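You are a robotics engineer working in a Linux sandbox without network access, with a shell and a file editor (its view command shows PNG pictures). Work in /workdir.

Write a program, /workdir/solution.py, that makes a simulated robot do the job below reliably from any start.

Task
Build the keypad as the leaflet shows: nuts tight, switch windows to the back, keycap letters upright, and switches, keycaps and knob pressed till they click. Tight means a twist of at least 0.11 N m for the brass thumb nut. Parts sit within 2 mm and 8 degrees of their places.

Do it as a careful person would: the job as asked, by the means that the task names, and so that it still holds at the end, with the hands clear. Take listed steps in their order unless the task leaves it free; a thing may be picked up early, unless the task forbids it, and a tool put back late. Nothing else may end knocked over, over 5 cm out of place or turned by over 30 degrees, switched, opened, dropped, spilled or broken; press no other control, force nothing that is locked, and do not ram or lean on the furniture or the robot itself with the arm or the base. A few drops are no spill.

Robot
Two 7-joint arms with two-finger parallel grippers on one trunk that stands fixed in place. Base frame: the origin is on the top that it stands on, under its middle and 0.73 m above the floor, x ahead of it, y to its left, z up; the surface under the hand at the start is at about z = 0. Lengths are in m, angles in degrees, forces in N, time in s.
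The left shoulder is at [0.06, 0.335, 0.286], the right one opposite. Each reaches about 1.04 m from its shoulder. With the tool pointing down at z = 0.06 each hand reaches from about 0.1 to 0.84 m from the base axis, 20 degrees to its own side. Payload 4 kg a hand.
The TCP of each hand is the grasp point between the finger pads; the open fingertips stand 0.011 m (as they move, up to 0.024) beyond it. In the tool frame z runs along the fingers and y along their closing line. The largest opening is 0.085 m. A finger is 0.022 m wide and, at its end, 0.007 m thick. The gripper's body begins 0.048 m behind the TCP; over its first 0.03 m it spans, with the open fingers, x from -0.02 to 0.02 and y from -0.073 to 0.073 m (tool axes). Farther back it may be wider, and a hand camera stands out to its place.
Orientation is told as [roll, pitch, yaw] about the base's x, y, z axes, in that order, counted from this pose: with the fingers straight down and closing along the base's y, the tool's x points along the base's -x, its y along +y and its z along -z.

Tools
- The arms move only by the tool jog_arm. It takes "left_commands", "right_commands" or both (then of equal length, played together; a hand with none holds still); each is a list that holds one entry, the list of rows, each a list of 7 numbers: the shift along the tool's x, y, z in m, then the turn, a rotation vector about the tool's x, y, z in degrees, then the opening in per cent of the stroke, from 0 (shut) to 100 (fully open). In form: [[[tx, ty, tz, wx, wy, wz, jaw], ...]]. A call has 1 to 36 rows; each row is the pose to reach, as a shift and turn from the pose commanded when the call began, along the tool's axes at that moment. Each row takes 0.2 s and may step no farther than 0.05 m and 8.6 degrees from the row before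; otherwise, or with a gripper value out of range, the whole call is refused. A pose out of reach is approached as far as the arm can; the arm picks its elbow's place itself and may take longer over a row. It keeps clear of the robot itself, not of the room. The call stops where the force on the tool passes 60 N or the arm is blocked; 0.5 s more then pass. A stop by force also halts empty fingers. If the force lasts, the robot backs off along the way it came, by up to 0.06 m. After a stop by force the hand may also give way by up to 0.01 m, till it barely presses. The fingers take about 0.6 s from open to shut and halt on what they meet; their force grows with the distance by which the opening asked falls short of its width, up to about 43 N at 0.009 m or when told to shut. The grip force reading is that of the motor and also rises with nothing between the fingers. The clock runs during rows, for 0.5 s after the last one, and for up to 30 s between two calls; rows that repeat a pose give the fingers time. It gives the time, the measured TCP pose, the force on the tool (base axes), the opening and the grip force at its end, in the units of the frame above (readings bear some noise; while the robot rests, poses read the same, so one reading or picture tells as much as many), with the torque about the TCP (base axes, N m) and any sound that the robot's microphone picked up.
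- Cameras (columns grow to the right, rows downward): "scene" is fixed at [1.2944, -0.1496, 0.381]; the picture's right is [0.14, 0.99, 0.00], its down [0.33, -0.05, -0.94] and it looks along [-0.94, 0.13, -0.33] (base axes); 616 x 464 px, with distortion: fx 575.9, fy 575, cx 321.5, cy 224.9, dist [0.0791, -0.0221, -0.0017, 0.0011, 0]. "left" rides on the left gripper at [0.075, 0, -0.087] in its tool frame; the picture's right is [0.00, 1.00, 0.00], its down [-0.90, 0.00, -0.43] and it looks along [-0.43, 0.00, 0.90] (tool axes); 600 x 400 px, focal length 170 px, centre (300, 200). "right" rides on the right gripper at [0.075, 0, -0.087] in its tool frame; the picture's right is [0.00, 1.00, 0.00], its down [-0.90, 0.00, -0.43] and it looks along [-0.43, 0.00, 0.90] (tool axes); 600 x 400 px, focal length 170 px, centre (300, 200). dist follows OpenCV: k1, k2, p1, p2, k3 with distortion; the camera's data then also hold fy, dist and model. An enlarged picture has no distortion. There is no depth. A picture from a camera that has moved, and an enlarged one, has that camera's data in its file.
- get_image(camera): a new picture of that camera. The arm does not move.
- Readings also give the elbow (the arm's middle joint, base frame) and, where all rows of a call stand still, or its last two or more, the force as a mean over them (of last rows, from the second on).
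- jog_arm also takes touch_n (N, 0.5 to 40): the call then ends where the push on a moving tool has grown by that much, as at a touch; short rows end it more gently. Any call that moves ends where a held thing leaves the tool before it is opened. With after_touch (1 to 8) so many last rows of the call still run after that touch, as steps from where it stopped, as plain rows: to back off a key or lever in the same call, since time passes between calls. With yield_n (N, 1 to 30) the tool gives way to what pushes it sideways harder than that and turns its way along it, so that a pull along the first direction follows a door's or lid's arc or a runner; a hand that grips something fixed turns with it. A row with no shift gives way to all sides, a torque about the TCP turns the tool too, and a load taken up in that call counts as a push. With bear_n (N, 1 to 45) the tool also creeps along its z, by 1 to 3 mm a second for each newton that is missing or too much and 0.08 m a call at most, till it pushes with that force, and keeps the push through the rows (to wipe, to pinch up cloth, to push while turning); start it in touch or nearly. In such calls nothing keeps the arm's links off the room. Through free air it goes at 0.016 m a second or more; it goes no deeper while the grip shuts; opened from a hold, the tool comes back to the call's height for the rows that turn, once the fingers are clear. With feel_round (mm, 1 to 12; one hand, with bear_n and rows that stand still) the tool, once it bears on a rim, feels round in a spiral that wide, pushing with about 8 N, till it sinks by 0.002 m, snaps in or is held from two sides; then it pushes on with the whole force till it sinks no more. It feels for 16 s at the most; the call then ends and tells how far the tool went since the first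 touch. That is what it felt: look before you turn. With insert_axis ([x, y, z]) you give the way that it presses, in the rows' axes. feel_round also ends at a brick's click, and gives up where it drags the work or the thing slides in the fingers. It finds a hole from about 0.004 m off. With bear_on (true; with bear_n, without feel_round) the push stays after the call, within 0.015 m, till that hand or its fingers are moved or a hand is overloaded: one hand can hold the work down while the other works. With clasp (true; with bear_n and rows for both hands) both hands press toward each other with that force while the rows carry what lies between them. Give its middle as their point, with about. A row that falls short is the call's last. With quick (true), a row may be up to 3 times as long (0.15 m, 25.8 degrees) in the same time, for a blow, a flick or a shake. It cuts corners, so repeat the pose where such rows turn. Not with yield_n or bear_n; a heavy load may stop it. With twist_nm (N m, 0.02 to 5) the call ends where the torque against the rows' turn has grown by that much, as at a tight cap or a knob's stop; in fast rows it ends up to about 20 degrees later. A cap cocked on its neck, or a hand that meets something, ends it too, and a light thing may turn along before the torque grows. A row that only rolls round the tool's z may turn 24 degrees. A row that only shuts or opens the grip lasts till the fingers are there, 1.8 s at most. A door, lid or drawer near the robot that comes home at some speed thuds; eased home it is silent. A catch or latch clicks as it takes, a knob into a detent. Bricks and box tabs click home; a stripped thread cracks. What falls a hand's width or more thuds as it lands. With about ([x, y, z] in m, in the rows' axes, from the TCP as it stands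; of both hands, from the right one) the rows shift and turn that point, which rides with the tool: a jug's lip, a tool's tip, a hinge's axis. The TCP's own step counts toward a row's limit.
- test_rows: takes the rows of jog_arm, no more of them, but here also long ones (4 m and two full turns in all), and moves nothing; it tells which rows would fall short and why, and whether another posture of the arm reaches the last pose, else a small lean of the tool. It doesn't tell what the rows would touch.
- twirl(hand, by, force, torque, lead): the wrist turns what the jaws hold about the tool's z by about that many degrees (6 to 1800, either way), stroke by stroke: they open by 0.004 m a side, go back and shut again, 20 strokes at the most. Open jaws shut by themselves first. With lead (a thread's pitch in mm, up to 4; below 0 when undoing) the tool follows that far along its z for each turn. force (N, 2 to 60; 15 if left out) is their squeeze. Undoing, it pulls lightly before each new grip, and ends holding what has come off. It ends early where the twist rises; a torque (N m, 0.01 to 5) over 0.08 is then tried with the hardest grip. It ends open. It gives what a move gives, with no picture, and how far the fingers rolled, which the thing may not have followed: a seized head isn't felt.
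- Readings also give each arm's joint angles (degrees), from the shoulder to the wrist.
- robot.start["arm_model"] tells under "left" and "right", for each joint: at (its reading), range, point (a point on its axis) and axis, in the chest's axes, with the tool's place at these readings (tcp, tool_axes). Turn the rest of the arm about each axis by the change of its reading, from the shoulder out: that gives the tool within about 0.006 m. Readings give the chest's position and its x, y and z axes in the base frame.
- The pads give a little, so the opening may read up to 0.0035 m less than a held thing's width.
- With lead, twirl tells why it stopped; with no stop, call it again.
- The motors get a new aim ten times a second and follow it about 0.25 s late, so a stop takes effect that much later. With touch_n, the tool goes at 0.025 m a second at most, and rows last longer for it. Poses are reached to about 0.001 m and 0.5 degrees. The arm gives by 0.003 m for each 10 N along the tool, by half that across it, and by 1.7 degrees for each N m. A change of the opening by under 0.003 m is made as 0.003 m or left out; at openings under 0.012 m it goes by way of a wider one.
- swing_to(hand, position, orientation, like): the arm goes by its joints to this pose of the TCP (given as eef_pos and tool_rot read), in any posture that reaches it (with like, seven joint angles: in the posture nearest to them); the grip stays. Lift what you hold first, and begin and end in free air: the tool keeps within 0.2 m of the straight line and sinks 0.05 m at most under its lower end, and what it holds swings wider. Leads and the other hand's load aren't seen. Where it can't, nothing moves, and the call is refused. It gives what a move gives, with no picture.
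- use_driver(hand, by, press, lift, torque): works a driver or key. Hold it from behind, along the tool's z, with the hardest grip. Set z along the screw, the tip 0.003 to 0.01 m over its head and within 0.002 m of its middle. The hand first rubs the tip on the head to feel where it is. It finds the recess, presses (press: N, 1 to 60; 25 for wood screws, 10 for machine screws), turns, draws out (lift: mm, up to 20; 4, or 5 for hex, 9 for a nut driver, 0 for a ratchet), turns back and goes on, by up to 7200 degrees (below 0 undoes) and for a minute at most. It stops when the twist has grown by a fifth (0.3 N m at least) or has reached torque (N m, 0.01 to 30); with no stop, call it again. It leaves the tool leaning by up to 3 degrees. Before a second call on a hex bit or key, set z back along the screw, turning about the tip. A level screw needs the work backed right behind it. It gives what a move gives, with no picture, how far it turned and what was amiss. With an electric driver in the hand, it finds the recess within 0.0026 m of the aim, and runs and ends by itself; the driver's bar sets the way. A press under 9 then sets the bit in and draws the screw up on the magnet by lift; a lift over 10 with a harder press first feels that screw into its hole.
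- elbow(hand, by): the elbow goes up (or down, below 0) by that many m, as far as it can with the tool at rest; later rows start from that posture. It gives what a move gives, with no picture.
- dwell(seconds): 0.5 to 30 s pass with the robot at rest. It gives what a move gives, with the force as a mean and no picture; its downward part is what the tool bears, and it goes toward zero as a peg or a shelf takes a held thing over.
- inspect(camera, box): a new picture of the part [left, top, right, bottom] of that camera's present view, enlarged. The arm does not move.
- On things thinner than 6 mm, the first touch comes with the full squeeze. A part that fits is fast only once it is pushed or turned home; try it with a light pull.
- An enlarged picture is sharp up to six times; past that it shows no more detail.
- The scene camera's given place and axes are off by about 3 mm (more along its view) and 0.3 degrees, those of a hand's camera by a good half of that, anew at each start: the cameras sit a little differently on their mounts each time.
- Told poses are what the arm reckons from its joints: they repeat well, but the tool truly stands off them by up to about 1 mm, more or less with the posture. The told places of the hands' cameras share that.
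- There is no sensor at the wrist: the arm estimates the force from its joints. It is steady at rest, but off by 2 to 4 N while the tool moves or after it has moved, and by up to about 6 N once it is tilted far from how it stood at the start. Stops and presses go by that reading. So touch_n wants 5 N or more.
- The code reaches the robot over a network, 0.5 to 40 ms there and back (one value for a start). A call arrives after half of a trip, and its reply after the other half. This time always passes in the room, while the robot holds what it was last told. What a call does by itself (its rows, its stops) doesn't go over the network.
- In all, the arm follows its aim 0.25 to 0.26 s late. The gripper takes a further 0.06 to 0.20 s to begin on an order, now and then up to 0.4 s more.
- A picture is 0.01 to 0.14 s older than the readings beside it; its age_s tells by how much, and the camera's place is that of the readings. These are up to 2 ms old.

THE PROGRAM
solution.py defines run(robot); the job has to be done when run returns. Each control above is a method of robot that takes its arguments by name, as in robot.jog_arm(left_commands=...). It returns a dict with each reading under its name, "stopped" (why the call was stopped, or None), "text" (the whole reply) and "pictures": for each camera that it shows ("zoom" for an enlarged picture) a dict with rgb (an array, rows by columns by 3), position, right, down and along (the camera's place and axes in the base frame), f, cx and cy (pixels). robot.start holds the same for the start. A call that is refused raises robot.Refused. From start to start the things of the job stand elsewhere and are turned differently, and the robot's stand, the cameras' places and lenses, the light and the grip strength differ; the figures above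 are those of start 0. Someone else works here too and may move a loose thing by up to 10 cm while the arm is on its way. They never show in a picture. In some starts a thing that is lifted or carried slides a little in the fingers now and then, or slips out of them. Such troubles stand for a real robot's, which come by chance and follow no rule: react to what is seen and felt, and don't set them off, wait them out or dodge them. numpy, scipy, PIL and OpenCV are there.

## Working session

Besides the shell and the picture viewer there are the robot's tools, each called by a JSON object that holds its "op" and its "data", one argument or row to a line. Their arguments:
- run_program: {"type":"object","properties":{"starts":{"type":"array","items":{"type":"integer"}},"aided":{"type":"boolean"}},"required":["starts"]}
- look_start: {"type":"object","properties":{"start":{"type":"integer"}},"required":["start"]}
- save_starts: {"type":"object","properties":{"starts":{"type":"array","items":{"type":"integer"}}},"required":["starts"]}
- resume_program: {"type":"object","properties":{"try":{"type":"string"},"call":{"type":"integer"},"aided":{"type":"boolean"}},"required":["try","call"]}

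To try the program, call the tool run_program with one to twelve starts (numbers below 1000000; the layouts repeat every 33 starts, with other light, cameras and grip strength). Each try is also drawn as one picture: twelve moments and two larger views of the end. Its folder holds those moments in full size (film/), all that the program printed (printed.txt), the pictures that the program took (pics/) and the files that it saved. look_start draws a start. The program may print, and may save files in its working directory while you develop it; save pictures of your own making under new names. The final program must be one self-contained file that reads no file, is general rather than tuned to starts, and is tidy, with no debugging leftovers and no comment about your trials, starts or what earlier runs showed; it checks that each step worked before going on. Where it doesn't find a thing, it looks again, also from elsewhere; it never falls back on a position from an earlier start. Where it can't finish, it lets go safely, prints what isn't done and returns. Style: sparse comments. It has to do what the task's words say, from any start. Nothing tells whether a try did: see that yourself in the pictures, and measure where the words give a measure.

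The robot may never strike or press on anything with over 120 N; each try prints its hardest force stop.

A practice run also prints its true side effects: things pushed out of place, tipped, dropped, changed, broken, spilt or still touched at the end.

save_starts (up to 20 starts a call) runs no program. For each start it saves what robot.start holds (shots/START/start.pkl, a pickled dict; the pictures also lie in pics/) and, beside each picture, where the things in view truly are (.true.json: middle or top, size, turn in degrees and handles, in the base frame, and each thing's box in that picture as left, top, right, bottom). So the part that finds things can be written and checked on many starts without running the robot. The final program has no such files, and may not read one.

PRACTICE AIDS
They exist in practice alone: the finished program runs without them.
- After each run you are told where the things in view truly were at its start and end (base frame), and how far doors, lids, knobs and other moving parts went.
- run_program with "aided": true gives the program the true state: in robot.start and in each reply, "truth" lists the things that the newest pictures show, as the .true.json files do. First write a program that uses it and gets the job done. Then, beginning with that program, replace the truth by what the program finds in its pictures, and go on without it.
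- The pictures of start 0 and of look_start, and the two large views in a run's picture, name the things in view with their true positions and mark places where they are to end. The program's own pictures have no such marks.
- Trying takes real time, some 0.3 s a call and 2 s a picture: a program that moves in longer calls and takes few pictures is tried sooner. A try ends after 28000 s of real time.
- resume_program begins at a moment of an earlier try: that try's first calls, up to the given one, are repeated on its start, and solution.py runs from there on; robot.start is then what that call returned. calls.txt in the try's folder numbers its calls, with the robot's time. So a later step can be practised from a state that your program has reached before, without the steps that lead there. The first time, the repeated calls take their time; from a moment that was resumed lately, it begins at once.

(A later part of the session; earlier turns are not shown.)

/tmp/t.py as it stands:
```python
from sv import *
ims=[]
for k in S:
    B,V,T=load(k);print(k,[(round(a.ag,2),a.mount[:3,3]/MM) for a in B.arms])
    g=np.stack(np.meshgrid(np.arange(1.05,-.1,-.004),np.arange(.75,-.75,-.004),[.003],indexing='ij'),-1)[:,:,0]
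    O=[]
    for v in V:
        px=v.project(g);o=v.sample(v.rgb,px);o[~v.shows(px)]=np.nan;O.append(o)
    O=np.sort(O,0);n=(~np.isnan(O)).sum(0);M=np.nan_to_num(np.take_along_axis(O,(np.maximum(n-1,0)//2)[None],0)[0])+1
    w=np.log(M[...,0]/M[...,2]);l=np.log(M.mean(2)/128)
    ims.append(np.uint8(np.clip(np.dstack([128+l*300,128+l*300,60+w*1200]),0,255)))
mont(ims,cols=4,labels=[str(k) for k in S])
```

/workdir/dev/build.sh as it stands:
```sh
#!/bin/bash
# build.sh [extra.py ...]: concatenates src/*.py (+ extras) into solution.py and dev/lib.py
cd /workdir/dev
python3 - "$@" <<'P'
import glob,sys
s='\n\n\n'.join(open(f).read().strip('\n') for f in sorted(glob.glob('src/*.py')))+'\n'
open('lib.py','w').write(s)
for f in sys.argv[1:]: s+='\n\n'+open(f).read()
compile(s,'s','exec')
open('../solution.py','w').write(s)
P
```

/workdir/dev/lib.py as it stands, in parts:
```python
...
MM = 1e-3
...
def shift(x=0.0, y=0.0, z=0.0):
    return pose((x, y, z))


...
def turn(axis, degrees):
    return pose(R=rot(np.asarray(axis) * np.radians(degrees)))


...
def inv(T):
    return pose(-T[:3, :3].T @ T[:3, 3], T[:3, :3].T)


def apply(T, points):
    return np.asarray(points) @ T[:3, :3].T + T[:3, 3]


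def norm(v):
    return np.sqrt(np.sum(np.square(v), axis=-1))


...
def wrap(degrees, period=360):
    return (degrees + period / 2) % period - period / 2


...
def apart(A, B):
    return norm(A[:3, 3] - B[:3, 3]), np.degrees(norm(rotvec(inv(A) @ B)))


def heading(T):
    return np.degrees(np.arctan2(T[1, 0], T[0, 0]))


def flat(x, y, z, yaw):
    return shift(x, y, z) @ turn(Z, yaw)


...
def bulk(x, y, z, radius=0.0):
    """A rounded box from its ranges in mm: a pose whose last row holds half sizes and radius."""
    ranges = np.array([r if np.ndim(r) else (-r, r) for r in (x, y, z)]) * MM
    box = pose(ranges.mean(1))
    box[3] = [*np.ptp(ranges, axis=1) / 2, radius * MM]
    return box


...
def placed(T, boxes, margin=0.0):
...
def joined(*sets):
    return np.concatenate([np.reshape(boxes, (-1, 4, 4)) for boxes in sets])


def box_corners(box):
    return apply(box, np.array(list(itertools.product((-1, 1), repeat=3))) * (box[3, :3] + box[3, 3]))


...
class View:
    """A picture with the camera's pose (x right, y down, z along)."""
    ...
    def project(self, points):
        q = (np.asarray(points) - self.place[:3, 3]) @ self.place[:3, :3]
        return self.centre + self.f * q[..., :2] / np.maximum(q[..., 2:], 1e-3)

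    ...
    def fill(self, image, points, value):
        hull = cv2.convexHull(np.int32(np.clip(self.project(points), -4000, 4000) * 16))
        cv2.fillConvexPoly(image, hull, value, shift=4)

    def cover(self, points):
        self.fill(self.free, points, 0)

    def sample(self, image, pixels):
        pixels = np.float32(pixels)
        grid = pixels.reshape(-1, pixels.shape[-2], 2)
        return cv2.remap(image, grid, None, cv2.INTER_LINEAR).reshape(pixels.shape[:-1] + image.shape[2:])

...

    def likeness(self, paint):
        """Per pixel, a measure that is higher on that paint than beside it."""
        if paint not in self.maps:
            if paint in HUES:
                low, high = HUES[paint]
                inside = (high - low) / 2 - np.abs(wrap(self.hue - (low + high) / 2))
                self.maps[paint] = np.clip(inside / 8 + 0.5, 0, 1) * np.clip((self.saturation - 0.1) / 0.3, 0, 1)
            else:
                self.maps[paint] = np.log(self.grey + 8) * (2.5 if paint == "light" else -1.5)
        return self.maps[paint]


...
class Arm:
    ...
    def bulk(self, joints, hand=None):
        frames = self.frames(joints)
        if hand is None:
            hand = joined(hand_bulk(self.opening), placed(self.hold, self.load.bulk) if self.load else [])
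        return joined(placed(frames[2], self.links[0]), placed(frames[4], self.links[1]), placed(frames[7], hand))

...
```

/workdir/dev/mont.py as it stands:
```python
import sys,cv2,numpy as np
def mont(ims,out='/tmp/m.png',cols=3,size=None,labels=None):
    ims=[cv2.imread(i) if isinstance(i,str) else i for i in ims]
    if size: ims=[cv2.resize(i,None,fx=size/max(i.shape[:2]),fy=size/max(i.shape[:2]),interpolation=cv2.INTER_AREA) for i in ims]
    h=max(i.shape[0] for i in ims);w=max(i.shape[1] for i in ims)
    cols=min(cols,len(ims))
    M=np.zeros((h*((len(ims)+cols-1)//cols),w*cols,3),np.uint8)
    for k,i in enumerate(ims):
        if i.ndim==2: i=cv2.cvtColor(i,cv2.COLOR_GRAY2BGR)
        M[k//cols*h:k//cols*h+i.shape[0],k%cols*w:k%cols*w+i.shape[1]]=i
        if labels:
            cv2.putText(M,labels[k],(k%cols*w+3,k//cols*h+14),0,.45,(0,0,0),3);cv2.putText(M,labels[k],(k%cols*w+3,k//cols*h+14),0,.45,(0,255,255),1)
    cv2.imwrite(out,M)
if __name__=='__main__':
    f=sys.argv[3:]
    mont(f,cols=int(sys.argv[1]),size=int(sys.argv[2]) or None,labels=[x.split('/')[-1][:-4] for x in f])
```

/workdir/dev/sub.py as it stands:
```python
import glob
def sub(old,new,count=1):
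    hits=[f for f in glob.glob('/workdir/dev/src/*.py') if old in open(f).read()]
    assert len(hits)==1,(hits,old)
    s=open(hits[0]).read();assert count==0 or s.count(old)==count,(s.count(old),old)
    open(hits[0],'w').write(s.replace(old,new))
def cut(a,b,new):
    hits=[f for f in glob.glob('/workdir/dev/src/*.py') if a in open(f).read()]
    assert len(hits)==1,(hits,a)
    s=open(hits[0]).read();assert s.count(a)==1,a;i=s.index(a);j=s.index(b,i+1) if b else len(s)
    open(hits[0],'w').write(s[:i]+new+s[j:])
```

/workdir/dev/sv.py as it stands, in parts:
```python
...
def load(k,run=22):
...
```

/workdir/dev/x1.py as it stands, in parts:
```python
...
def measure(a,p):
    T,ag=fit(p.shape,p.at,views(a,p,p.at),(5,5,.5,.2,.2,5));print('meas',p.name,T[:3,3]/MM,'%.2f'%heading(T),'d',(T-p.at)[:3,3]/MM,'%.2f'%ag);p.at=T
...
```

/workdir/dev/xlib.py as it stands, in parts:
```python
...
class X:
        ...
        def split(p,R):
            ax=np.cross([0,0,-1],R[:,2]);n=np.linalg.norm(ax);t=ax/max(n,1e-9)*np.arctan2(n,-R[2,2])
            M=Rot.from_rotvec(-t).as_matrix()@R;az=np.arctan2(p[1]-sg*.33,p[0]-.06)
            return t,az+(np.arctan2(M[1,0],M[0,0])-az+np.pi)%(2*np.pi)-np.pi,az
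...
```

View /tmp/m.png

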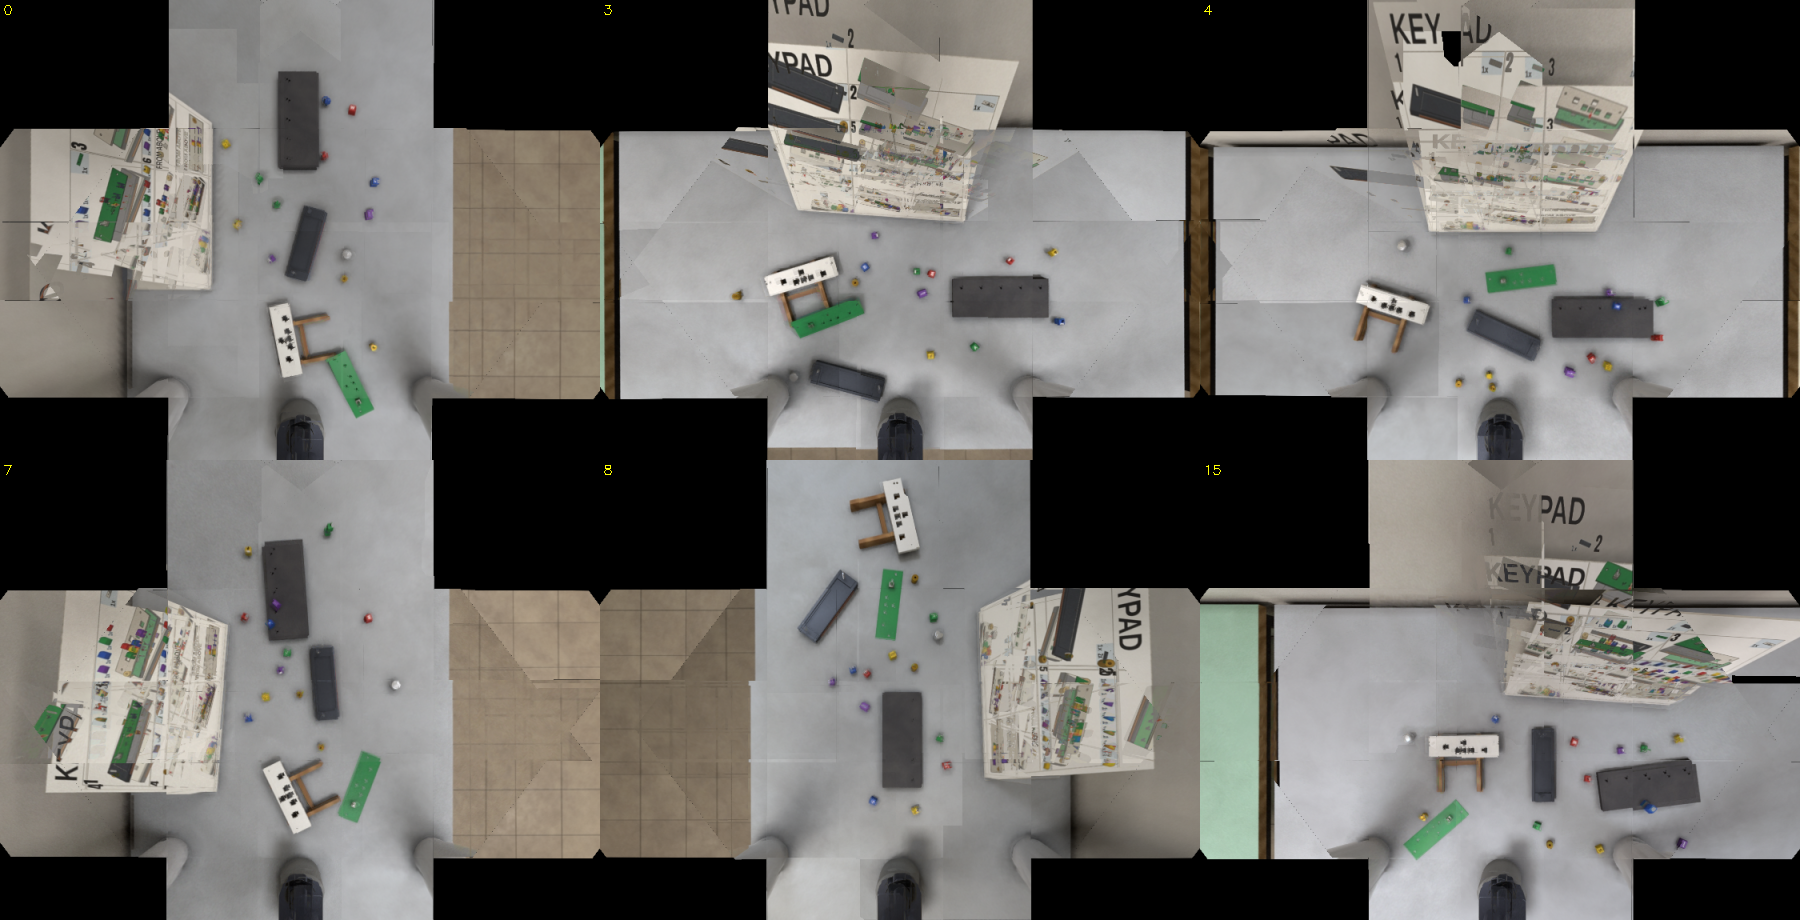

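```bash
cd /workdir/dev && rm -f /tmp/m.png; python3 - < /tmp/t.py
```

```text
0 [(np.float64(0.97), array([ 0.41, -0.05, -0.52])), (np.float64(0.98), array([1.64, 3.59, 1.03]))]
3 [(np.float64(1.0), array([ 0.78,  2.32, -4.48])), (np.float64(0.98), array([-0.38,  0.19,  0.41]))]
4 [(np.float64(0.99), array([ 0.47, -3.15,  3.22])), (np.float64(0.96), array([-0.65,  2.93, -0.75]))]
7 [(np.float64(0.95), array([ 2.78,  1.53, -1.19])), (np.float64(0.96), array([-1.15,  2.98, -1.27]))]
8 [(np.float64(0.97), array([-0.24, -0.6 , -1.78])), (np.float64(0.98), array([ 0.01,  1.57, -1.09]))]
15 [(np.float64(0.96), array([0.7 , 0.74, 2.16])), (np.float64(0.89), array([-0.91,  1.12, -2.97]))]
17 [(np.float64(0.96), array([-0.23,  1.58,  1.94])), (np.float64(1.0), array([ 1.51, -0.56, -0.55]))]
23 [(np.float64(0.97), array([1.85, 1.5 , 4.23])), (np.float64(0.97), array([-1.59,  1.51, -3.69]))]
25 [(np.float64(0.98), array([ 0.17,  1.39, -2.14])), (np.float64(0.95), array([-1.46,  1.97,  0.14]))]
27 [(np.float64(0.91), array([-0.45,  1.77, -2.13])), (np.float64(0.95), array([-0.19,  1.22, -1.21]))]
28 [(np.float64(1.0), array([2.29, 1.17, 2.15])), (np.float64(1.0), array([-1.26,  1.18, -1.58]))]
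29 [(np.float64(0.99), array([-1.34,  2.37,  1.  ])), (np.float64(0.99), array([2.39, 1.38, 1.84]))]
```

View /tmp/m.png

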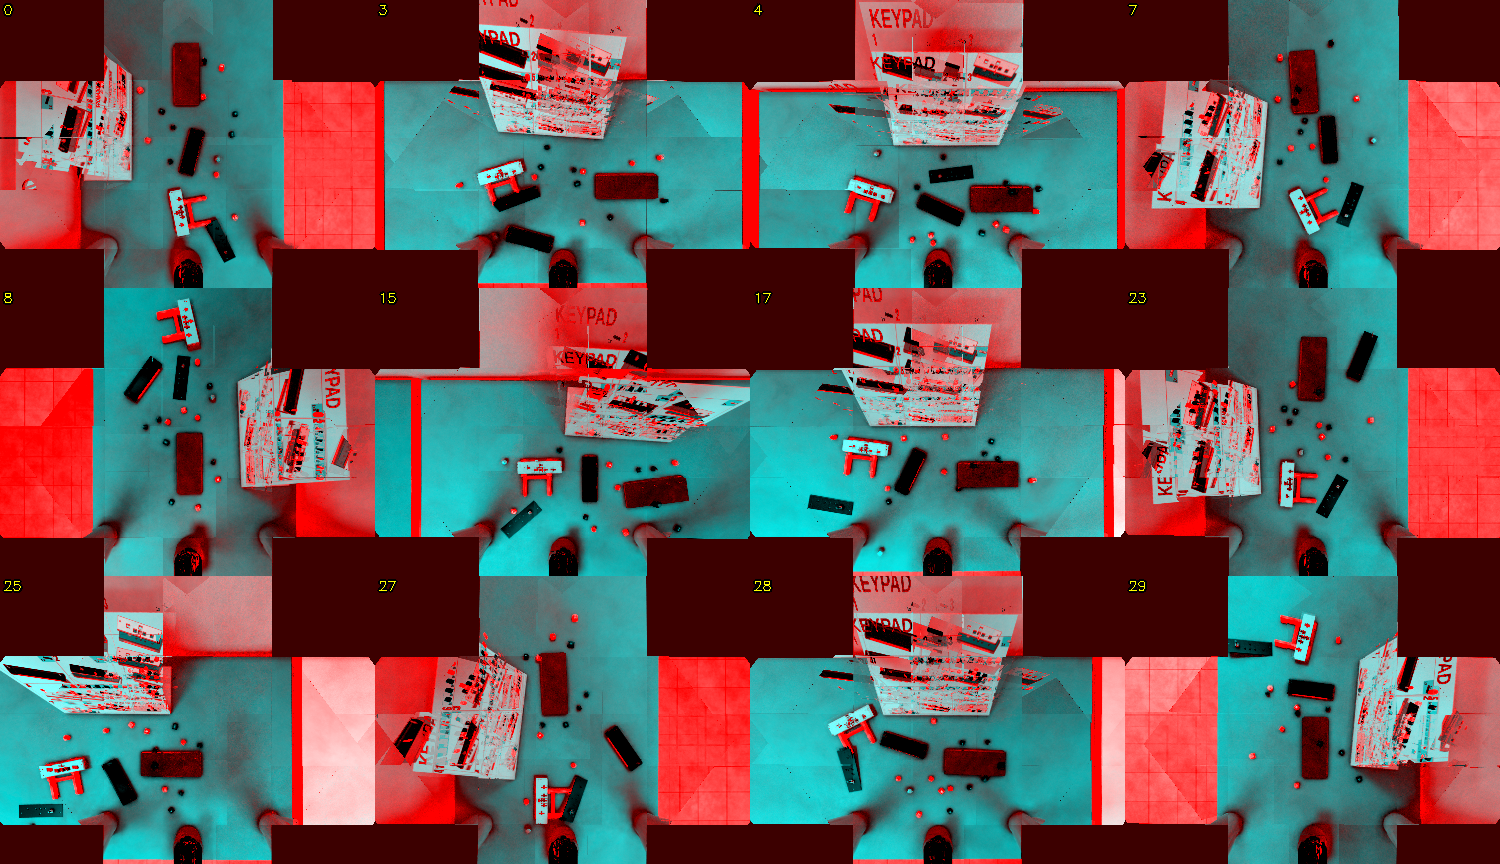

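```bash
cd /workdir/dev && cat > src/25_chart.py <<'E'
# ---------------------------------------------------------------- the table from above

LEAFLET = placed(shift(y=-0.0965) @ turn(X, 62), bulk(210, (0, 300), (-170, 0)))
BLOCK = bulk(118, 47.5, (0, 14))
REST = joined([bulk((-54, -44), 72, (0, 16)), bulk((44, 54), 72, (0, 16)), bulk(44, 5, (0, 16))])


def ramp(value, low, high):
    return np.clip((value - low) / (high - low), 0, 1)


def framed(x, y):
    """Pattern for an oblong of these half sizes (mm) that differs from its surroundings."""
    return [(1, (-x, x), (-y, y))] + [strip for side in (1, -1) for strip in (
        (-0.25, sorted((side * (x + 2), side * (x + 14))), (-y, y)),
        (-0.25, (-x, x), sorted((side * (y + 2), side * (y + 14)))))]


class Spot:
    """Something small that has been seen but not yet told apart."""

    def __init__(self, point, paint, strength):
        self.point, self.paint, self.strength = point, paint, strength


class Chart:
    """Pictures laid onto the table, so that only what lies low agrees between them."""

    CELL = 2.5 * MM

    def __init__(self, views, low=(-0.1, -0.72), high=(1.05, 0.72), level=0.008):
        self.views = views
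        xs, ys = (np.arange(a, b, self.CELL) for a, b in zip(low, high))
        self.points = np.stack(np.broadcast_arrays(xs[:, None], ys, level), -1)
        self.pixels = [np.float32(view.project(self.points)) for view in views]

    def layer(self, measure, hidden=()):
        """The median over the pictures of a measure, and how many pictures show each cell."""
        stack = []
        for view, pixels in zip(self.views, self.pixels):
            free = view.free.copy()
            for box in hidden:
                view.fill(free, box_corners(box), 0)
            stack.append(np.where(view.sample(free, pixels) > 0, view.sample(np.float32(measure(view)), pixels), np.inf))
        stack = np.sort(np.stack(stack, -1))
        count = np.isfinite(stack).sum(-1, keepdims=True)
        middle = np.take_along_axis(stack, np.concatenate([(count - 1) // 2, count // 2], -1), -1).mean(-1)
        return np.nan_to_num(middle, posinf=0), count[..., 0]

    def match(self, layer, pattern, period=180):
        """The best place for a pattern of weighted oblongs, with its score."""
        reach = np.ceil(max(np.hypot(np.abs(x).max(), np.abs(y).max()) for _, x, y in pattern) * MM / self.CELL)
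        u, v = np.mgrid[-reach:reach + 1, -reach:reach + 1] * self.CELL / MM

        def at(yaw):
            x, y = np.tensordot(turn(Z, -yaw)[:2, :2], [u, v], 1)
            boxes = [(weight, (x > xs[0]) & (x < xs[1]) & (y > ys[0]) & (y < ys[1])) for weight, xs, ys in pattern]
            scores = cv2.filter2D(np.float32(layer), -1, sum(weight * box / box.sum() for weight, box in boxes),
                                  borderType=cv2.BORDER_CONSTANT)
            return scores.max(), yaw, scores.argmax()

        rough = max(map(at, range(0, period, 5)))[1]
        score, yaw, cell = max(map(at, rough + np.arange(-3, 4)))
        return flat(*self.points.reshape(-1, 3)[cell, :2], 0, yaw), score

    def spots(self, paint, hidden):
        def blur(layer, size):
            return cv2.GaussianBlur(np.float32(layer), (0, 0), size * MM / self.CELL)

        if paint == "metal":
            layer, count = self.layer(lambda view: view.relief(), hidden)
            seen = blur(count > 0, 5) > 0.6
        else:
            layer, count = self.layer(lambda view: view.likeness(paint), hidden)
            seen = count > 0
        score = (blur(layer, 4) - 1.5 * blur(layer, 25) / np.maximum(blur(count > 0, 25), 0.1)) * seen
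        peaks = (score > 0.25) & (score == cv2.dilate(score, np.ones((9, 9))))
        return [Spot(point, paint, strength) for point, strength in zip(self.points[peaks], score[peaks])]
E
python3 - <<'E'
from sub import *
sub('''    def likeness(self, paint):''','''    def paper(self):
        warmth = cv2.GaussianBlur(np.log((self.rgb[..., 0] + 1) / (self.rgb[..., 2] + 1)), (0, 0), 1)
        return ramp(warmth, 0.02, 0.07) * ramp(warmth, 0.2, 0.15) * ramp(self.grey, 100, 140)

    def relief(self):
        """Contrast among colourless pixels."""
        grey = np.log(cv2.GaussianBlur(self.grey, (0, 0), 1) + 8)
        coloured = cv2.dilate(self.saturation, np.ones((11, 11))) > 0.25
        return ramp(cv2.morphologyEx(grey, cv2.MORPH_GRADIENT, np.ones((7, 7))), 0.06, 0.25) * ~coloured

    def likeness(self, paint):''')
E
bash build.sh; cat > /tmp/t.py <<'E'
from sv import *
import time
def err(T,name,TT,per=180):
    t=[t for t in TT if name in t['name']]
    if not t: return '?'
    return '%.0f,%.0f,%.0f'%(*((T[:2,3]-t[0]['centre'][:2])/MM),wrap(heading(T)-t[0]['yaw'],per))
ims=[]
for k in S:
    B,V,TT=load(k);t0=time.time()
    for v in V:
        for b in B.fixtures['robot']: v.cover(np.minimum(box_corners(b),(9,9,.33)))
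    C=Chart(V);out=[]
    L,s=C.match(C.layer(View.paper)[0],[(1,(-205,205),(-91,-82)),(-1,(-205,205),(-112,-97)),(.3,(170,205),(-91,-78)),(.3,(-205,-170),(-91,-78)),(-.3,(220,260),(-95,-78)),(-.3,(-260,-220),(-95,-78))],360)
    out+=['leaf %.2f'%s,err(L,'leaflet',TT,360)]
    W=turn(Z,90*round(heading(L)/90));W=W@shift(y=max(W[:3,1]@L[:3,3]+.12,.425))
    for v in V: v.cover(np.maximum(box_corners(placed(L,LEAFLET,.005)[0]),(-9,-9,0)))
    loc=apply(inv(W),C.points)[...,1];on=(loc<0)&(loc>-.78)
    for p in C.pixels: p[~on]=-9
    grey,n=C.layer(lambda v:v.grey);bg=cv2.medianBlur(np.uint8(np.where(n>0,np.clip(grey,0,255),128)),121);rel=np.where(n>0,grey/bg,1)
    dark=ramp(rel,.85,.65)
    K,s=C.match(dark,framed(118,47.5));out+=['block %.2f'%s,err(K,'block',TT)]
    dark[(np.abs(apply(inv(K),C.points))<(.122,.052,1)).all(-1)]=0
    A,s=C.match(dark,framed(90,28));out+=['base %.2f'%s,err(A,'base',TT)]
    G,s=C.match(C.layer(lambda v:v.likeness('green'))[0],framed(88,26));out+=['board %.2f'%s,err(G,'circuit',TT)]
    P,s=C.match(ramp(rel,1.05,1.25),framed(88,26));out+=['plate %.2f'%s,err(P,'plate',TT)]
    H,s=C.match(C.layer(lambda v:v.likeness('wood'))[0],[(.35,(-54,-44),(-72,72)),(.35,(44,54),(-72,72)),(.3,(-44,44),(-5,5))]);out+=['rest %.2f'%s,err(H,'rest',TT)]
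    print(k,*out,'%.1fs'%(time.time()-t0))
    base=placed(A,B.parts[0].bulk,.003);board=placed(G,bulk(88,26,(0,8)),.003);rest=placed(H,REST,.003);plate=placed(P@shift(z=.016),B.parts[2].bulk,.003)
    hid={'red':joined(base,rest),'yellow':joined(base,rest),'green':board,'blue':[],'purple':[],'metal':placed(np.eye(4),joined(base,board,rest,plate,placed(K,BLOCK,.003)),.004)}
    SP=[s for p in hid for s in C.spots(p,hid[p])];used=set();o=[]
    for t in TT:
        p={'brass':'yellow','volume':'metal'}.get(t['name'].split()[0],t['name'].split()[0])
        if p in hid:
            c=[s for s in SP if s.paint==p and norm(s.point[:2]-t['centre'][:2])<.016];used|=set(c)
            if len(c)!=1 or c[0].strength<.45 or norm(c[0].point[:2]-t['centre'][:2])>.007: o.append(t['name']+':'+','.join('%.2f/%.0f'%(s.strength,norm(s.point[:2]-t['centre'][:2])/MM) for s in c))
    print('    weak',o,'extra',['%s %.2f %.2f,%.2f'%(s.paint,s.strength,*s.point[:2]) for s in SP if s not in used],'%.1fs'%(time.time()-t0))
    ims.append(np.uint8(255*np.dstack([C.layer(View.relief,hid['metal'])[0],C.layer(lambda v:v.likeness('green'),board)[0],C.layer(lambda v:v.likeness('yellow'),hid['red'])[0]]))[::-1,::-1])
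mont(ims,cols=4,size=400,labels=[str(k) for k in S])
E
rm -f /tmp/m.png; python3 - < /tmp/t.py
```

```text
0 leaf 1.44 ? block 0.57 ? base 0.74 -342,-111,42 board 0.89 1,-2,1 plate 0.80 -1,-0,0 rest 0.68 ? 4.9s
    weak ['red keycap:0.78/8', 'volume knob:0.57/9,0.57/11'] extra ['metal 0.29 -0.07,0.06', 'metal 0.27 0.01,0.06', 'metal 0.27 0.15,0.06', 'metal 0.26 0.20,-0.17', 'metal 0.32 0.21,0.07', 'metal 0.31 0.25,0.08', 'metal 0.26 0.27,-0.03', 'metal 0.29 0.28,-0.05', 'metal 0.49 0.30,0.07', 'metal 0.31 0.32,0.23', 'metal 0.25 0.40,0.08', 'metal 0.29 0.53,0.06', 'metal 0.54 0.63,-0.04', 'metal 0.48 0.63,0.05', 'metal 0.33 0.66,0.03', 'metal 0.45 0.68,0.06', 'metal 0.49 0.69,-0.05', 'metal 0.54 0.71,0.03', 'metal 0.49 0.72,-0.05', 'metal 0.47 0.72,0.06', 'metal 0.56 0.76,0.03', 'metal 0.40 0.78,0.05', 'metal 0.49 0.79,-0.05', 'metal 0.45 0.80,-0.05', 'metal 0.55 0.81,0.03', 'metal 0.40 0.81,0.05', 'metal 0.38 0.83,-0.05', 'metal 0.41 0.85,0.05', 'metal 0.45 0.86,0.03', 'metal 0.58 0.88,-0.04', 'metal 0.50 0.88,0.04'] 5.6s
3 leaf 1.45 ? block 0.65 ? base 0.77 165,49,37 board 0.83 6,4,2 plate 0.76 -1,5,0 rest 0.60 ? 4.2s
    weak ['volume knob:'] extra ['yellow 0.27 0.17,-0.72', 'yellow 0.30 0.30,-0.72', 'yellow 0.28 0.32,-0.72', 'yellow 0.38 0.71,-0.72', 'yellow 0.29 0.71,0.72', 'metal 0.54 0.07,-0.71', 'metal 0.33 0.14,0.70', 'metal 0.41 0.18,0.70', 'metal 0.26 0.20,0.70', 'metal 0.27 0.21,0.70', 'metal 0.47 0.24,0.70', 'metal 0.50 0.26,-0.23', 'metal 0.48 0.26,-0.21', 'metal 0.47 0.26,-0.17', 'metal 0.43 0.26,-0.35', 'metal 0.50 0.26,-0.31', 'metal 0.47 0.26,-0.18', 'metal 0.54 0.26,-0.13', 'metal 0.48 0.26,-0.37', 'metal 0.27 0.28,0.26', 'metal 0.51 0.28,0.70', 'metal 0.48 0.30,-0.38', 'metal 0.31 0.31,0.09', 'metal 0.36 0.33,-0.35', 'metal 0.49 0.33,-0.30', 'metal 0.51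 0.33,-0.25', 'metal 0.52 0.33,-0.20', 'metal 0.32 0.33,-0.15', 'metal 0.45 0.35,-0.37', 'metal 0.45 0.36,-0.13', 'metal 0.44 0.36,-0.36', 'metal 0.44 0.36,-0.21', 'metal 0.42 0.36,-0.19', 'metal 0.41 0.36,-0.33', 'metal 0.41 0.36,-0.28', 'metal 0.42 0.36,-0.24', 'metal 0.30 0.37,0.70', 'metal 0.52 0.38,0.15', 'metal 0.27 0.38,-0.03', 'metal 0.27 0.38,0.33', 'metal 0.33 0.38,0.70', 'metal 0.42 0.39,0.29', 'metal 0.35 0.40,0.70', 'metal 0.35 0.40,0.24', 'metal 0.43 0.41,-0.26', 'metal 0.52 0.41,0.16', 'metal 0.35 0.42,0.19', 'metal 0.44 0.44,-0.37', 'metal 0.44 0.44,0.70', 'metal 0.38 0.47,0.05', 'metal 0.40 0.49,0.70', 'metal 0.42 0.50,0.70', 'metal 0.46 0.51,-0.17', 'metal 0.48 0.55,0.70', 'metal 0.43 0.61,0.71', 'metal 0.37 0.67,-0.71', 'metal 0.42 0.67,0.71', 'metal 0.35 0.69,0.71'] 5.0s
4 leaf 1.49 ? block 0.64 ? base 0.87 142,-45,31 board 0.91 1,0,1 plate 0.75 -2,3,0 rest 0.68 ? 4.1s
    weak ['yellow keycap:', 'green keycap:0.72/8', 'volume knob:0.58/7'] extra ['yellow 0.28 0.20,-0.72', 'yellow 0.25 0.49,-0.72', 'yellow 0.37 0.67,-0.72', 'yellow 0.32 0.67,0.72', 'metal 0.40 0.09,-0.71', 'metal 0.36 0.10,0.01', 'metal 0.38 0.11,0.09', 'metal 0.35 0.13,0.02', 'metal 0.33 0.13,0.03', 'metal 0.35 0.13,-0.71', 'metal 0.29 0.14,-0.19', 'metal 0.45 0.15,-0.71', 'metal 0.26 0.15,-0.28', 'metal 0.42 0.15,-0.08', 'metal 0.41 0.16,-0.06', 'metal 0.31 0.18,-0.10', 'metal 0.46 0.18,-0.01', 'metal 0.46 0.19,0.01', 'metal 0.38 0.20,0.27', 'metal 0.45 0.20,0.03', 'metal 0.31 0.21,-0.10', 'metal 0.42 0.22,0.08', 'metal 0.36 0.23,-0.39', 'metal 0.26 0.23,0.70', 'metal 0.27 0.24,-0.71', 'metal 0.42 0.25,-0.02', 'metal 0.33 0.25,0.70', 'metal 0.37 0.26,-0.71', 'metal 0.43 0.26,0.17', 'metal 0.35 0.26,0.07', 'metal 0.34 0.28,0.04', 'metal 0.47 0.29,0.70', 'metal 0.32 0.29,-0.71', 'metal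 0.50 0.31,0.18', 'metal 0.26 0.31,-0.16', 'metal 0.27 0.31,-0.14', 'metal 0.28 0.32,0.08', 'metal 0.39 0.32,-0.25', 'metal 0.41 0.33,0.24', 'metal 0.37 0.34,-0.26', 'metal 0.42 0.34,0.28', 'metal 0.29 0.34,-0.71', 'metal 0.45 0.35,0.33', 'metal 0.33 0.36,-0.71', 'metal 0.35 0.37,-0.71', 'metal 0.32 0.40,-0.71', 'metal 0.35 0.43,-0.71', 'metal 0.26 0.44,-0.03', 'metal 0.58 0.45,0.23', 'metal 0.33 0.50,-0.71', 'metal 0.32 0.51,-0.71', 'metal 0.42 0.55,-0.71', 'metal 0.41 0.59,-0.71', 'metal 0.41 0.61,-0.71', 'metal 0.46 0.65,-0.71', 'metal 0.44 0.68,0.32', 'metal 0.31 0.68,0.71'] 4.8s
7 leaf 1.50 -125,125,-85 block 0.54 ? base 0.70 -257,-89,-26 board 0.84 1,0,0 plate 0.81 -6,-1,0 rest 0.71 ? 4.3s
    weak ['brass thumb nut:', 'yellow key switch:', 'red key switch:', 'green key switch:', 'purple key switch:', 'yellow keycap:', 'red keycap:', 'green keycap:', 'blue keycap:', 'purple keycap:', 'volume knob:'] extra ['red 0.51 0.42,0.28', 'yellow 0.62 0.42,0.26', 'green 0.26 0.41,0.27', 'blue 0.35 0.43,0.26', 'metal 0.32 -0.03,0.06', 'metal 0.32 0.01,0.06', 'metal 0.35 0.09,-0.66', 'metal 0.49 0.11,-0.54', 'metal 0.47 0.12,-0.66', 'metal 0.28 0.13,-0.38', 'metal 0.25 0.14,0.04', 'metal 0.27 0.15,-0.66', 'metal 0.37 0.16,-0.54', 'metal 0.28 0.16,0.05', 'metal 0.36 0.17,-0.54', 'metal 0.29 0.18,0.06', 'metal 0.33 0.18,-0.66', 'metal 0.39 0.20,-0.38', 'metal 0.26 0.20,-0.54', 'metal 0.26 0.21,0.07', 'metal 0.46 0.21,-0.07', 'metal 0.43 0.23,-0.38', 'metal 0.42 0.23,-0.65', 'metal 0.34 0.23,-0.54', 'metal 0.26 0.23,-0.46', 'metal 0.29 0.23,-0.43', 'metal 0.36 0.25,-0.65', 'metal 0.31 0.25,0.10', 'metal 0.43 0.27,-0.38', 'metal 0.53 0.29,0.09', 'metal 0.30 0.30,-0.65', 'metal 0.43 0.30,-0.03', 'metal 0.49 0.31,-0.38', 'metal 0.51 0.31,0.06', 'metal 0.50 0.34,-0.38', 'metal 0.27 0.34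,0.20', 'metal 0.46 0.38,-0.38', 'metal 0.41 0.40,-0.04', 'metal 0.45 0.41,-0.10', 'metal 0.48 0.41,0.20', 'metal 0.48 0.42,-0.38'] 5.0s
8 leaf 1.38 -109,-116,92 block 0.73 ? base 0.58 -514,-613,37 board 0.02 -289,-260,-38 plate 0.36 -660,357,-3 rest 0.45 ? 4.1s
    weak ['brass thumb nut:', 'brass thumb nut:', 'red key switch:', 'blue key switch:', 'purple key switch:', 'yellow keycap:', 'green keycap:', 'volume knob:'] extra ['yellow 0.60 0.46,-0.27', 'metal 0.27 -0.06,-0.06', 'metal 0.27 -0.02,-0.07', 'metal 0.28 -0.00,-0.06', 'metal 0.46 0.13,0.38', 'metal 0.40 0.19,-0.05', 'metal 0.30 0.24,-0.23', 'metal 0.33 0.25,-0.31', 'metal 0.50 0.35,0.38', 'metal 0.57 0.37,-0.11', 'metal 0.52 0.37,0.38', 'metal 0.42 0.44,-0.21', 'metal 0.52 0.44,0.38', 'metal 0.52 0.45,0.38', 'metal 0.40 0.47,-0.20', 'metal 0.26 0.48,0.16'] 4.8s
15 leaf 1.19 86,737,-176 block 0.72 ? base 0.82 -24,-2,0 board 0.71 3,-2,-1 plate 0.68 -4,1,2 rest 0.66 0,-1,0 3.7s
    weak ['blue key switch:', 'yellow keycap:0.64/8', 'volume knob:0.63/13', 'purple keycap:0.69/7'] extra ['yellow 0.36 0.08,0.59', 'yellow 0.36 0.10,0.59', 'yellow 0.36 0.11,0.59', 'yellow 0.31 0.14,0.59', 'yellow 0.37 0.18,0.59', 'yellow 0.36 0.21,0.59', 'yellow 0.36 0.25,0.59', 'yellow 0.29 0.30,0.59', 'yellow 0.27 0.33,0.59', 'metal 0.38 0.07,0.56', 'metal 0.41 0.10,-0.44', 'metal 0.41 0.10,-0.14', 'metal 0.42 0.10,0.56', 'metal 0.49 0.16,0.56', 'metal 0.27 0.18,0.19', 'metal 0.45 0.18,0.56', 'metal 0.29 0.22,-0.24', 'metal 0.46 0.22,0.56', 'metal 0.34 0.24,0.13', 'metal 0.43 0.27,-0.23', 'metal 0.25 0.28,0.07', 'metal 0.33 0.33,-0.34', 'metal 0.46 0.34,-0.01'] 4.3s
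17 leaf 1.42 ? block 0.66 ? base 0.72 -1,-1,-1 board 0.86 -1,-5,0 plate 0.75 -0,8,0 rest 0.67 ? 3.9s
    weak ['volume knob:'] extra ['yellow 0.26 0.08,-0.68', 'yellow 0.28 0.11,-0.68', 'yellow 0.26 0.13,-0.68', 'yellow 0.25 0.16,-0.68', 'yellow 0.28 0.20,-0.68', 'yellow 0.27 0.23,-0.68', 'yellow 0.28 0.24,-0.68', 'yellow 0.28 0.27,-0.68', 'yellow 0.26 0.31,-0.68', 'yellow 0.26 0.33,-0.68', 'yellow 0.26 0.45,-0.68', 'yellow 0.27 0.47,-0.68', 'yellow 0.25 0.52,-0.69', 'yellow 0.26 0.54,-0.68', 'yellow 0.27 0.57,-0.68', 'yellow 0.26 0.59,-0.68', 'yellow 0.28 0.60,-0.68', 'yellow 0.28 0.62,-0.68', 'yellow 0.27 0.65,-0.68', 'metal 0.51 -0.01,0.23', 'metal 0.54 0.02,0.21', 'metal 0.63 0.09,-0.66', 'metal 0.46 0.13,-0.66', 'metal 0.50 0.17,-0.66', 'metal 0.46 0.19,-0.66', 'metal 0.33 0.22,0.20', 'metal 0.48 0.25,-0.10', 'metal 0.27 0.25,-0.30', 'metal 0.26 0.25,-0.19', 'metal 0.26 0.25,-0.17', 'metal 0.29 0.26,-0.07', 'metal 0.60 0.27,-0.66', 'metal 0.40 0.28,0.17', 'metal 0.57 0.29,-0.66', 'metal 0.37 0.29,-0.36', 'metal 0.37 0.31,0.24', 'metal 0.35 0.33,0.24', 'metal 0.28 0.33,-0.03', 'metal 0.35 0.33,0.14', 'metal 0.45 0.35,-0.66', 'metal 0.27 0.36,0.23', 'metal 0.31 0.38,0.12', 'metal 0.44 0.38,-0.22', 'metal 0.52 0.39,0.19', 'metal 0.37 0.40,0.04', 'metal 0.33 0.40,-0.17', 'metal 0.43 0.41,0.11', 'metal 0.38 0.41,0.06', 'metal 0.43 0.41,-0.66', 'metal 0.49 0.43,0.18', 'metal 0.38 0.45,-0.66', 'metal 0.39 0.45,0.27', 'metal 0.42 0.46,0.31', 'metal 0.33 0.46,0.35', 'metal 0.36 0.49,-0.66', 'metal 0.46 0.51,-0.15', 'metal 0.58 0.53,-0.66', 'metal 0.58 0.55,-0.66', 'metal 0.59 0.60,-0.66', 'metal 0.58 0.63,-0.66', 'metal 0.29 0.65,-0.66', 'metal 0.62 0.68,-0.66'] 4.5s
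23 leaf 1.31 ? block 0.48 ? base 0.71 -555,120,-6 board 0.88 1,1,-1 plate 0.81 -2,-0,0 rest 0.72 ? 4.2s
    weak ['brass thumb nut:', 'yellow key switch:', 'red key switch:', 'green key switch:', 'purple key switch:', 'yellow keycap:', 'red keycap:', 'green keycap:', 'blue keycap:', 'purple keycap:', 'volume knob:0.53/10'] extra ['yellow 0.33 0.42,0.28', 'metal 0.29 -0.03,0.06', 'metal 0.30 0.01,0.06', 'metal 0.36 0.07,-0.54', 'metal 0.40 0.07,-0.65', 'metal 0.27 0.10,-0.54', 'metal 0.53 0.11,-0.65', 'metal 0.45 0.12,-0.54', 'metal 0.30 0.13,-0.38', 'metal 0.32 0.14,-0.38', 'metal 0.47 0.15,-0.54', 'metal 0.40 0.18,-0.54', 'metal 0.37 0.18,-0.38', 'metal 0.44 0.19,-0.65', 'metal 0.29 0.20,0.14', 'metal 0.35 0.20,-0.54', 'metal 0.28 0.20,0.32', 'metal 0.29 0.22,0.22', 'metal 0.48 0.23,-0.65', 'metal 0.27 0.23,-0.59', 'metal 0.28 0.23,-0.45', 'metal 0.26 0.23,-0.42', 'metal 0.40 0.23,-0.38', 'metal 0.29 0.23,0.14', 'metal 0.27 0.23,-0.54', 'metal 0.37 0.24,0.20', 'metal 0.44 0.25,-0.65', 'metal 0.35 0.25,0.14', 'metal 0.37 0.27,-0.38', 'metal 0.35 0.28,0.20', 'metal 0.29 0.28,-0.66', 'metal 0.25 0.29,-0.00', 'metal 0.31 0.29,-0.65', 'metal 0.35 0.31,0.21', 'metal 0.50 0.31,-0.38', 'metal 0.29 0.34,-0.65', 'metal 0.47 0.34,-0.38', 'metal 0.39 0.35,0.13', 'metal 0.32 0.37,0.09', 'metal 0.40 0.37,0.12', 'metal 0.41 0.37,0.21', 'metal 0.44 0.38,-0.38', 'metal 0.45 0.41,0.21', 'metal 0.46 0.41,-0.38'] 5.0s
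25 leaf 1.37 -3,8,0 block 0.73 ? base 0.72 3,-6,-2 board 0.89 2,-9,0 plate 0.69 -1,12,0 rest 0.75 ? 3.6s
    weak ['volume knob:'] extra ['metal 0.27 0.04,0.25', 'metal 0.43 0.07,0.61', 'metal 0.37 0.13,0.05', 'metal 0.32 0.14,-0.41', 'metal 0.31 0.15,-0.41', 'metal 0.31 0.18,-0.41', 'metal 0.25 0.19,0.20', 'metal 0.45 0.19,0.04', 'metal 0.40 0.20,0.02', 'metal 0.28 0.21,-0.41', 'metal 0.32 0.22,0.10', 'metal 0.30 0.22,0.31', 'metal 0.26 0.25,-0.41', 'metal 0.30 0.26,0.32', 'metal 0.29 0.28,0.19', 'metal 0.38 0.28,0.39', 'metal 0.27 0.30,-0.41', 'metal 0.28 0.30,0.19', 'metal 0.30 0.32,0.52', 'metal 0.31 0.32,0.51', 'metal 0.41 0.33,0.31', 'metal 0.29 0.33,0.49', 'metal 0.26 0.33,-0.07', 'metal 0.41 0.33,0.39', 'metal 0.28 0.34,0.19', 'metal 0.40 0.36,0.11', 'metal 0.38 0.36,0.15', 'metal 0.29 0.39,-0.06', 'metal 0.30 0.40,0.00', 'metal 0.26 0.42,0.46', 'metal 0.30 0.45,0.31', 'metal 0.55 0.51,0.06', 'metal 0.31 0.58,0.06', 'metal 0.25 0.60,-0.41', 'metal 0.37 0.61,0.06', 'metal 0.32 0.65,-0.41', 'metal 0.27 0.68,-0.41', 'metal 0.49 0.69,0.06'] 4.2s
27 leaf 1.47 ? block 0.65 ? base 0.68 -0,4,1 board 0.81 -1,1,2 plate 0.78 -5,0,0 rest 0.63 ? 3.6s
    weak ['purple keycap:0.78/7', 'volume knob:0.56/6,0.60/13'] extra ['metal 0.32 -0.06,0.06', 'metal 0.27 -0.02,0.06', 'metal 0.27 0.00,0.06', 'metal 0.30 0.12,0.12', 'metal 0.29 0.16,0.16', 'metal 0.27 0.18,0.12', 'metal 0.28 0.22,0.12', 'metal 0.31 0.22,-0.03', 'metal 0.54 0.26,0.07', 'metal 0.52 0.26,0.11', 'metal 0.39 0.28,-0.25', 'metal 0.30 0.28,-0.30', 'metal 0.31 0.33,-0.21', 'metal 0.30 0.34,-0.20', 'metal 0.29 0.38,-0.18', 'metal 0.43 0.44,-0.17', 'metal 0.37 0.44,0.09', 'metal 0.34 0.45,-0.23', 'metal 0.29 0.49,0.06', 'metal 0.28 0.49,-0.00', 'metal 0.44 0.51,-0.05', 'metal 0.29 0.54,0.09', 'metal 0.39 0.57,-0.08', 'metal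 0.26 0.59,-0.09', 'metal 0.29 0.61,0.09', 'metal 0.28 0.67,0.16', 'metal 0.48 0.70,0.10', 'metal 0.55 0.79,0.05'] 4.3s
28 leaf 1.34 ? block 0.63 ? base 0.77 3,-3,0 board 0.78 2,2,4 plate 0.74 1,9,-1 rest 0.65 ? 4.2s
    weak ['volume knob:0.59/10'] extra ['yellow 0.31 0.07,-0.64', 'yellow 0.33 0.09,-0.64', 'yellow 0.33 0.16,-0.64', 'yellow 0.30 0.20,-0.64', 'yellow 0.34 0.23,-0.64', 'yellow 0.34 0.25,-0.64', 'yellow 0.34 0.29,-0.64', 'yellow 0.27 0.32,-0.64', 'yellow 0.31 0.48,-0.64', 'yellow 0.34 0.54,-0.64', 'yellow 0.33 0.58,-0.64', 'yellow 0.33 0.61,-0.64', 'yellow 0.32 0.64,-0.64', 'yellow 0.31 0.68,-0.64', 'metal 0.25 0.05,0.25', 'metal 0.54 0.07,-0.61', 'metal 0.69 0.09,-0.61', 'metal 0.32 0.22,-0.04', 'metal 0.30 0.22,-0.13', 'metal 0.50 0.25,-0.26', 'metal 0.45 0.25,-0.22', 'metal 0.44 0.25,-0.17', 'metal 0.26 0.26,0.17', 'metal 0.47 0.28,-0.61', 'metal 0.38 0.29,-0.61', 'metal 0.39 0.31,0.31', 'metal 0.39 0.33,0.31', 'metal 0.33 0.34,-0.28', 'metal 0.27 0.36,0.21', 'metal 0.52 0.37,0.32', 'metal 0.27 0.40,0.06', 'metal 0.32 0.40,-0.19', 'metal 0.35 0.41,0.40', 'metal 0.28 0.42,0.25', 'metal 0.27 0.44,0.26', 'metal 0.31 0.48,-0.00', 'metal 0.30 0.50,0.24', 'metal 0.69 0.52,-0.61', 'metal 0.41 0.54,0.26', 'metal 0.61 0.55,-0.61', 'metal 0.37 0.59,-0.61', 'metal 0.37 0.63,-0.61', 'metal 0.72 0.68,-0.61'] 4.8s
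29 leaf 1.43 5,5,0 block 0.73 ? base 0.78 -3,-1,1 board 0.81 2,2,-5 plate 0.72 11,4,-1 rest 0.73 ? 3.2s
    weak ['volume knob:'] extra ['metal 0.29 -0.02,-0.06', 'metal 0.35 0.22,0.05', 'metal 0.29 0.24,-0.04', 'metal 0.38 0.28,-0.33', 'metal 0.31 0.28,-0.30', 'metal 0.57 0.29,-0.16', 'metal 0.45 0.43,0.11', 'metal 0.29 0.48,0.05', 'metal 0.31 0.50,-0.06', 'metal 0.47 0.57,0.17', 'metal 0.42 0.58,0.16', 'metal 0.48 0.70,0.02', 'metal 0.52 0.70,0.06', 'metal 0.48 0.72,0.32', 'metal 0.46 0.78,-0.00', 'metal 0.41 0.78,-0.12', 'metal 0.48 0.81,-0.01', 'metal 0.29 0.87,-0.02'] 3.8s
```

```bash
cd /workdir/dev && cat > /tmp/t2.py <<'E'
from sv import *
ims=[]
for k in S:
    B,V,TT=load(k)
    t=[t for t in TT if 'knob' in t['name']]
    if not t: continue
    c=np.array(t[0]['centre'][:2])
    for v in V:
        for b in B.fixtures['robot']: v.cover(np.minimum(box_corners(b),(9,9,.33)))
    C=Chart(V,c-.04,c+.041,.015)
    ims.append(cv2.resize(np.uint8(np.clip(C.layer(lambda v:v.grey)[0]*1.2,0,255)),(132,132),interpolation=cv2.INTER_NEAREST))
mont(ims,cols=6,labels=[str(k) for k in S])
E
rm -f /tmp/m.png; python3 - < /tmp/t2.py
```

```text
(no output)
```

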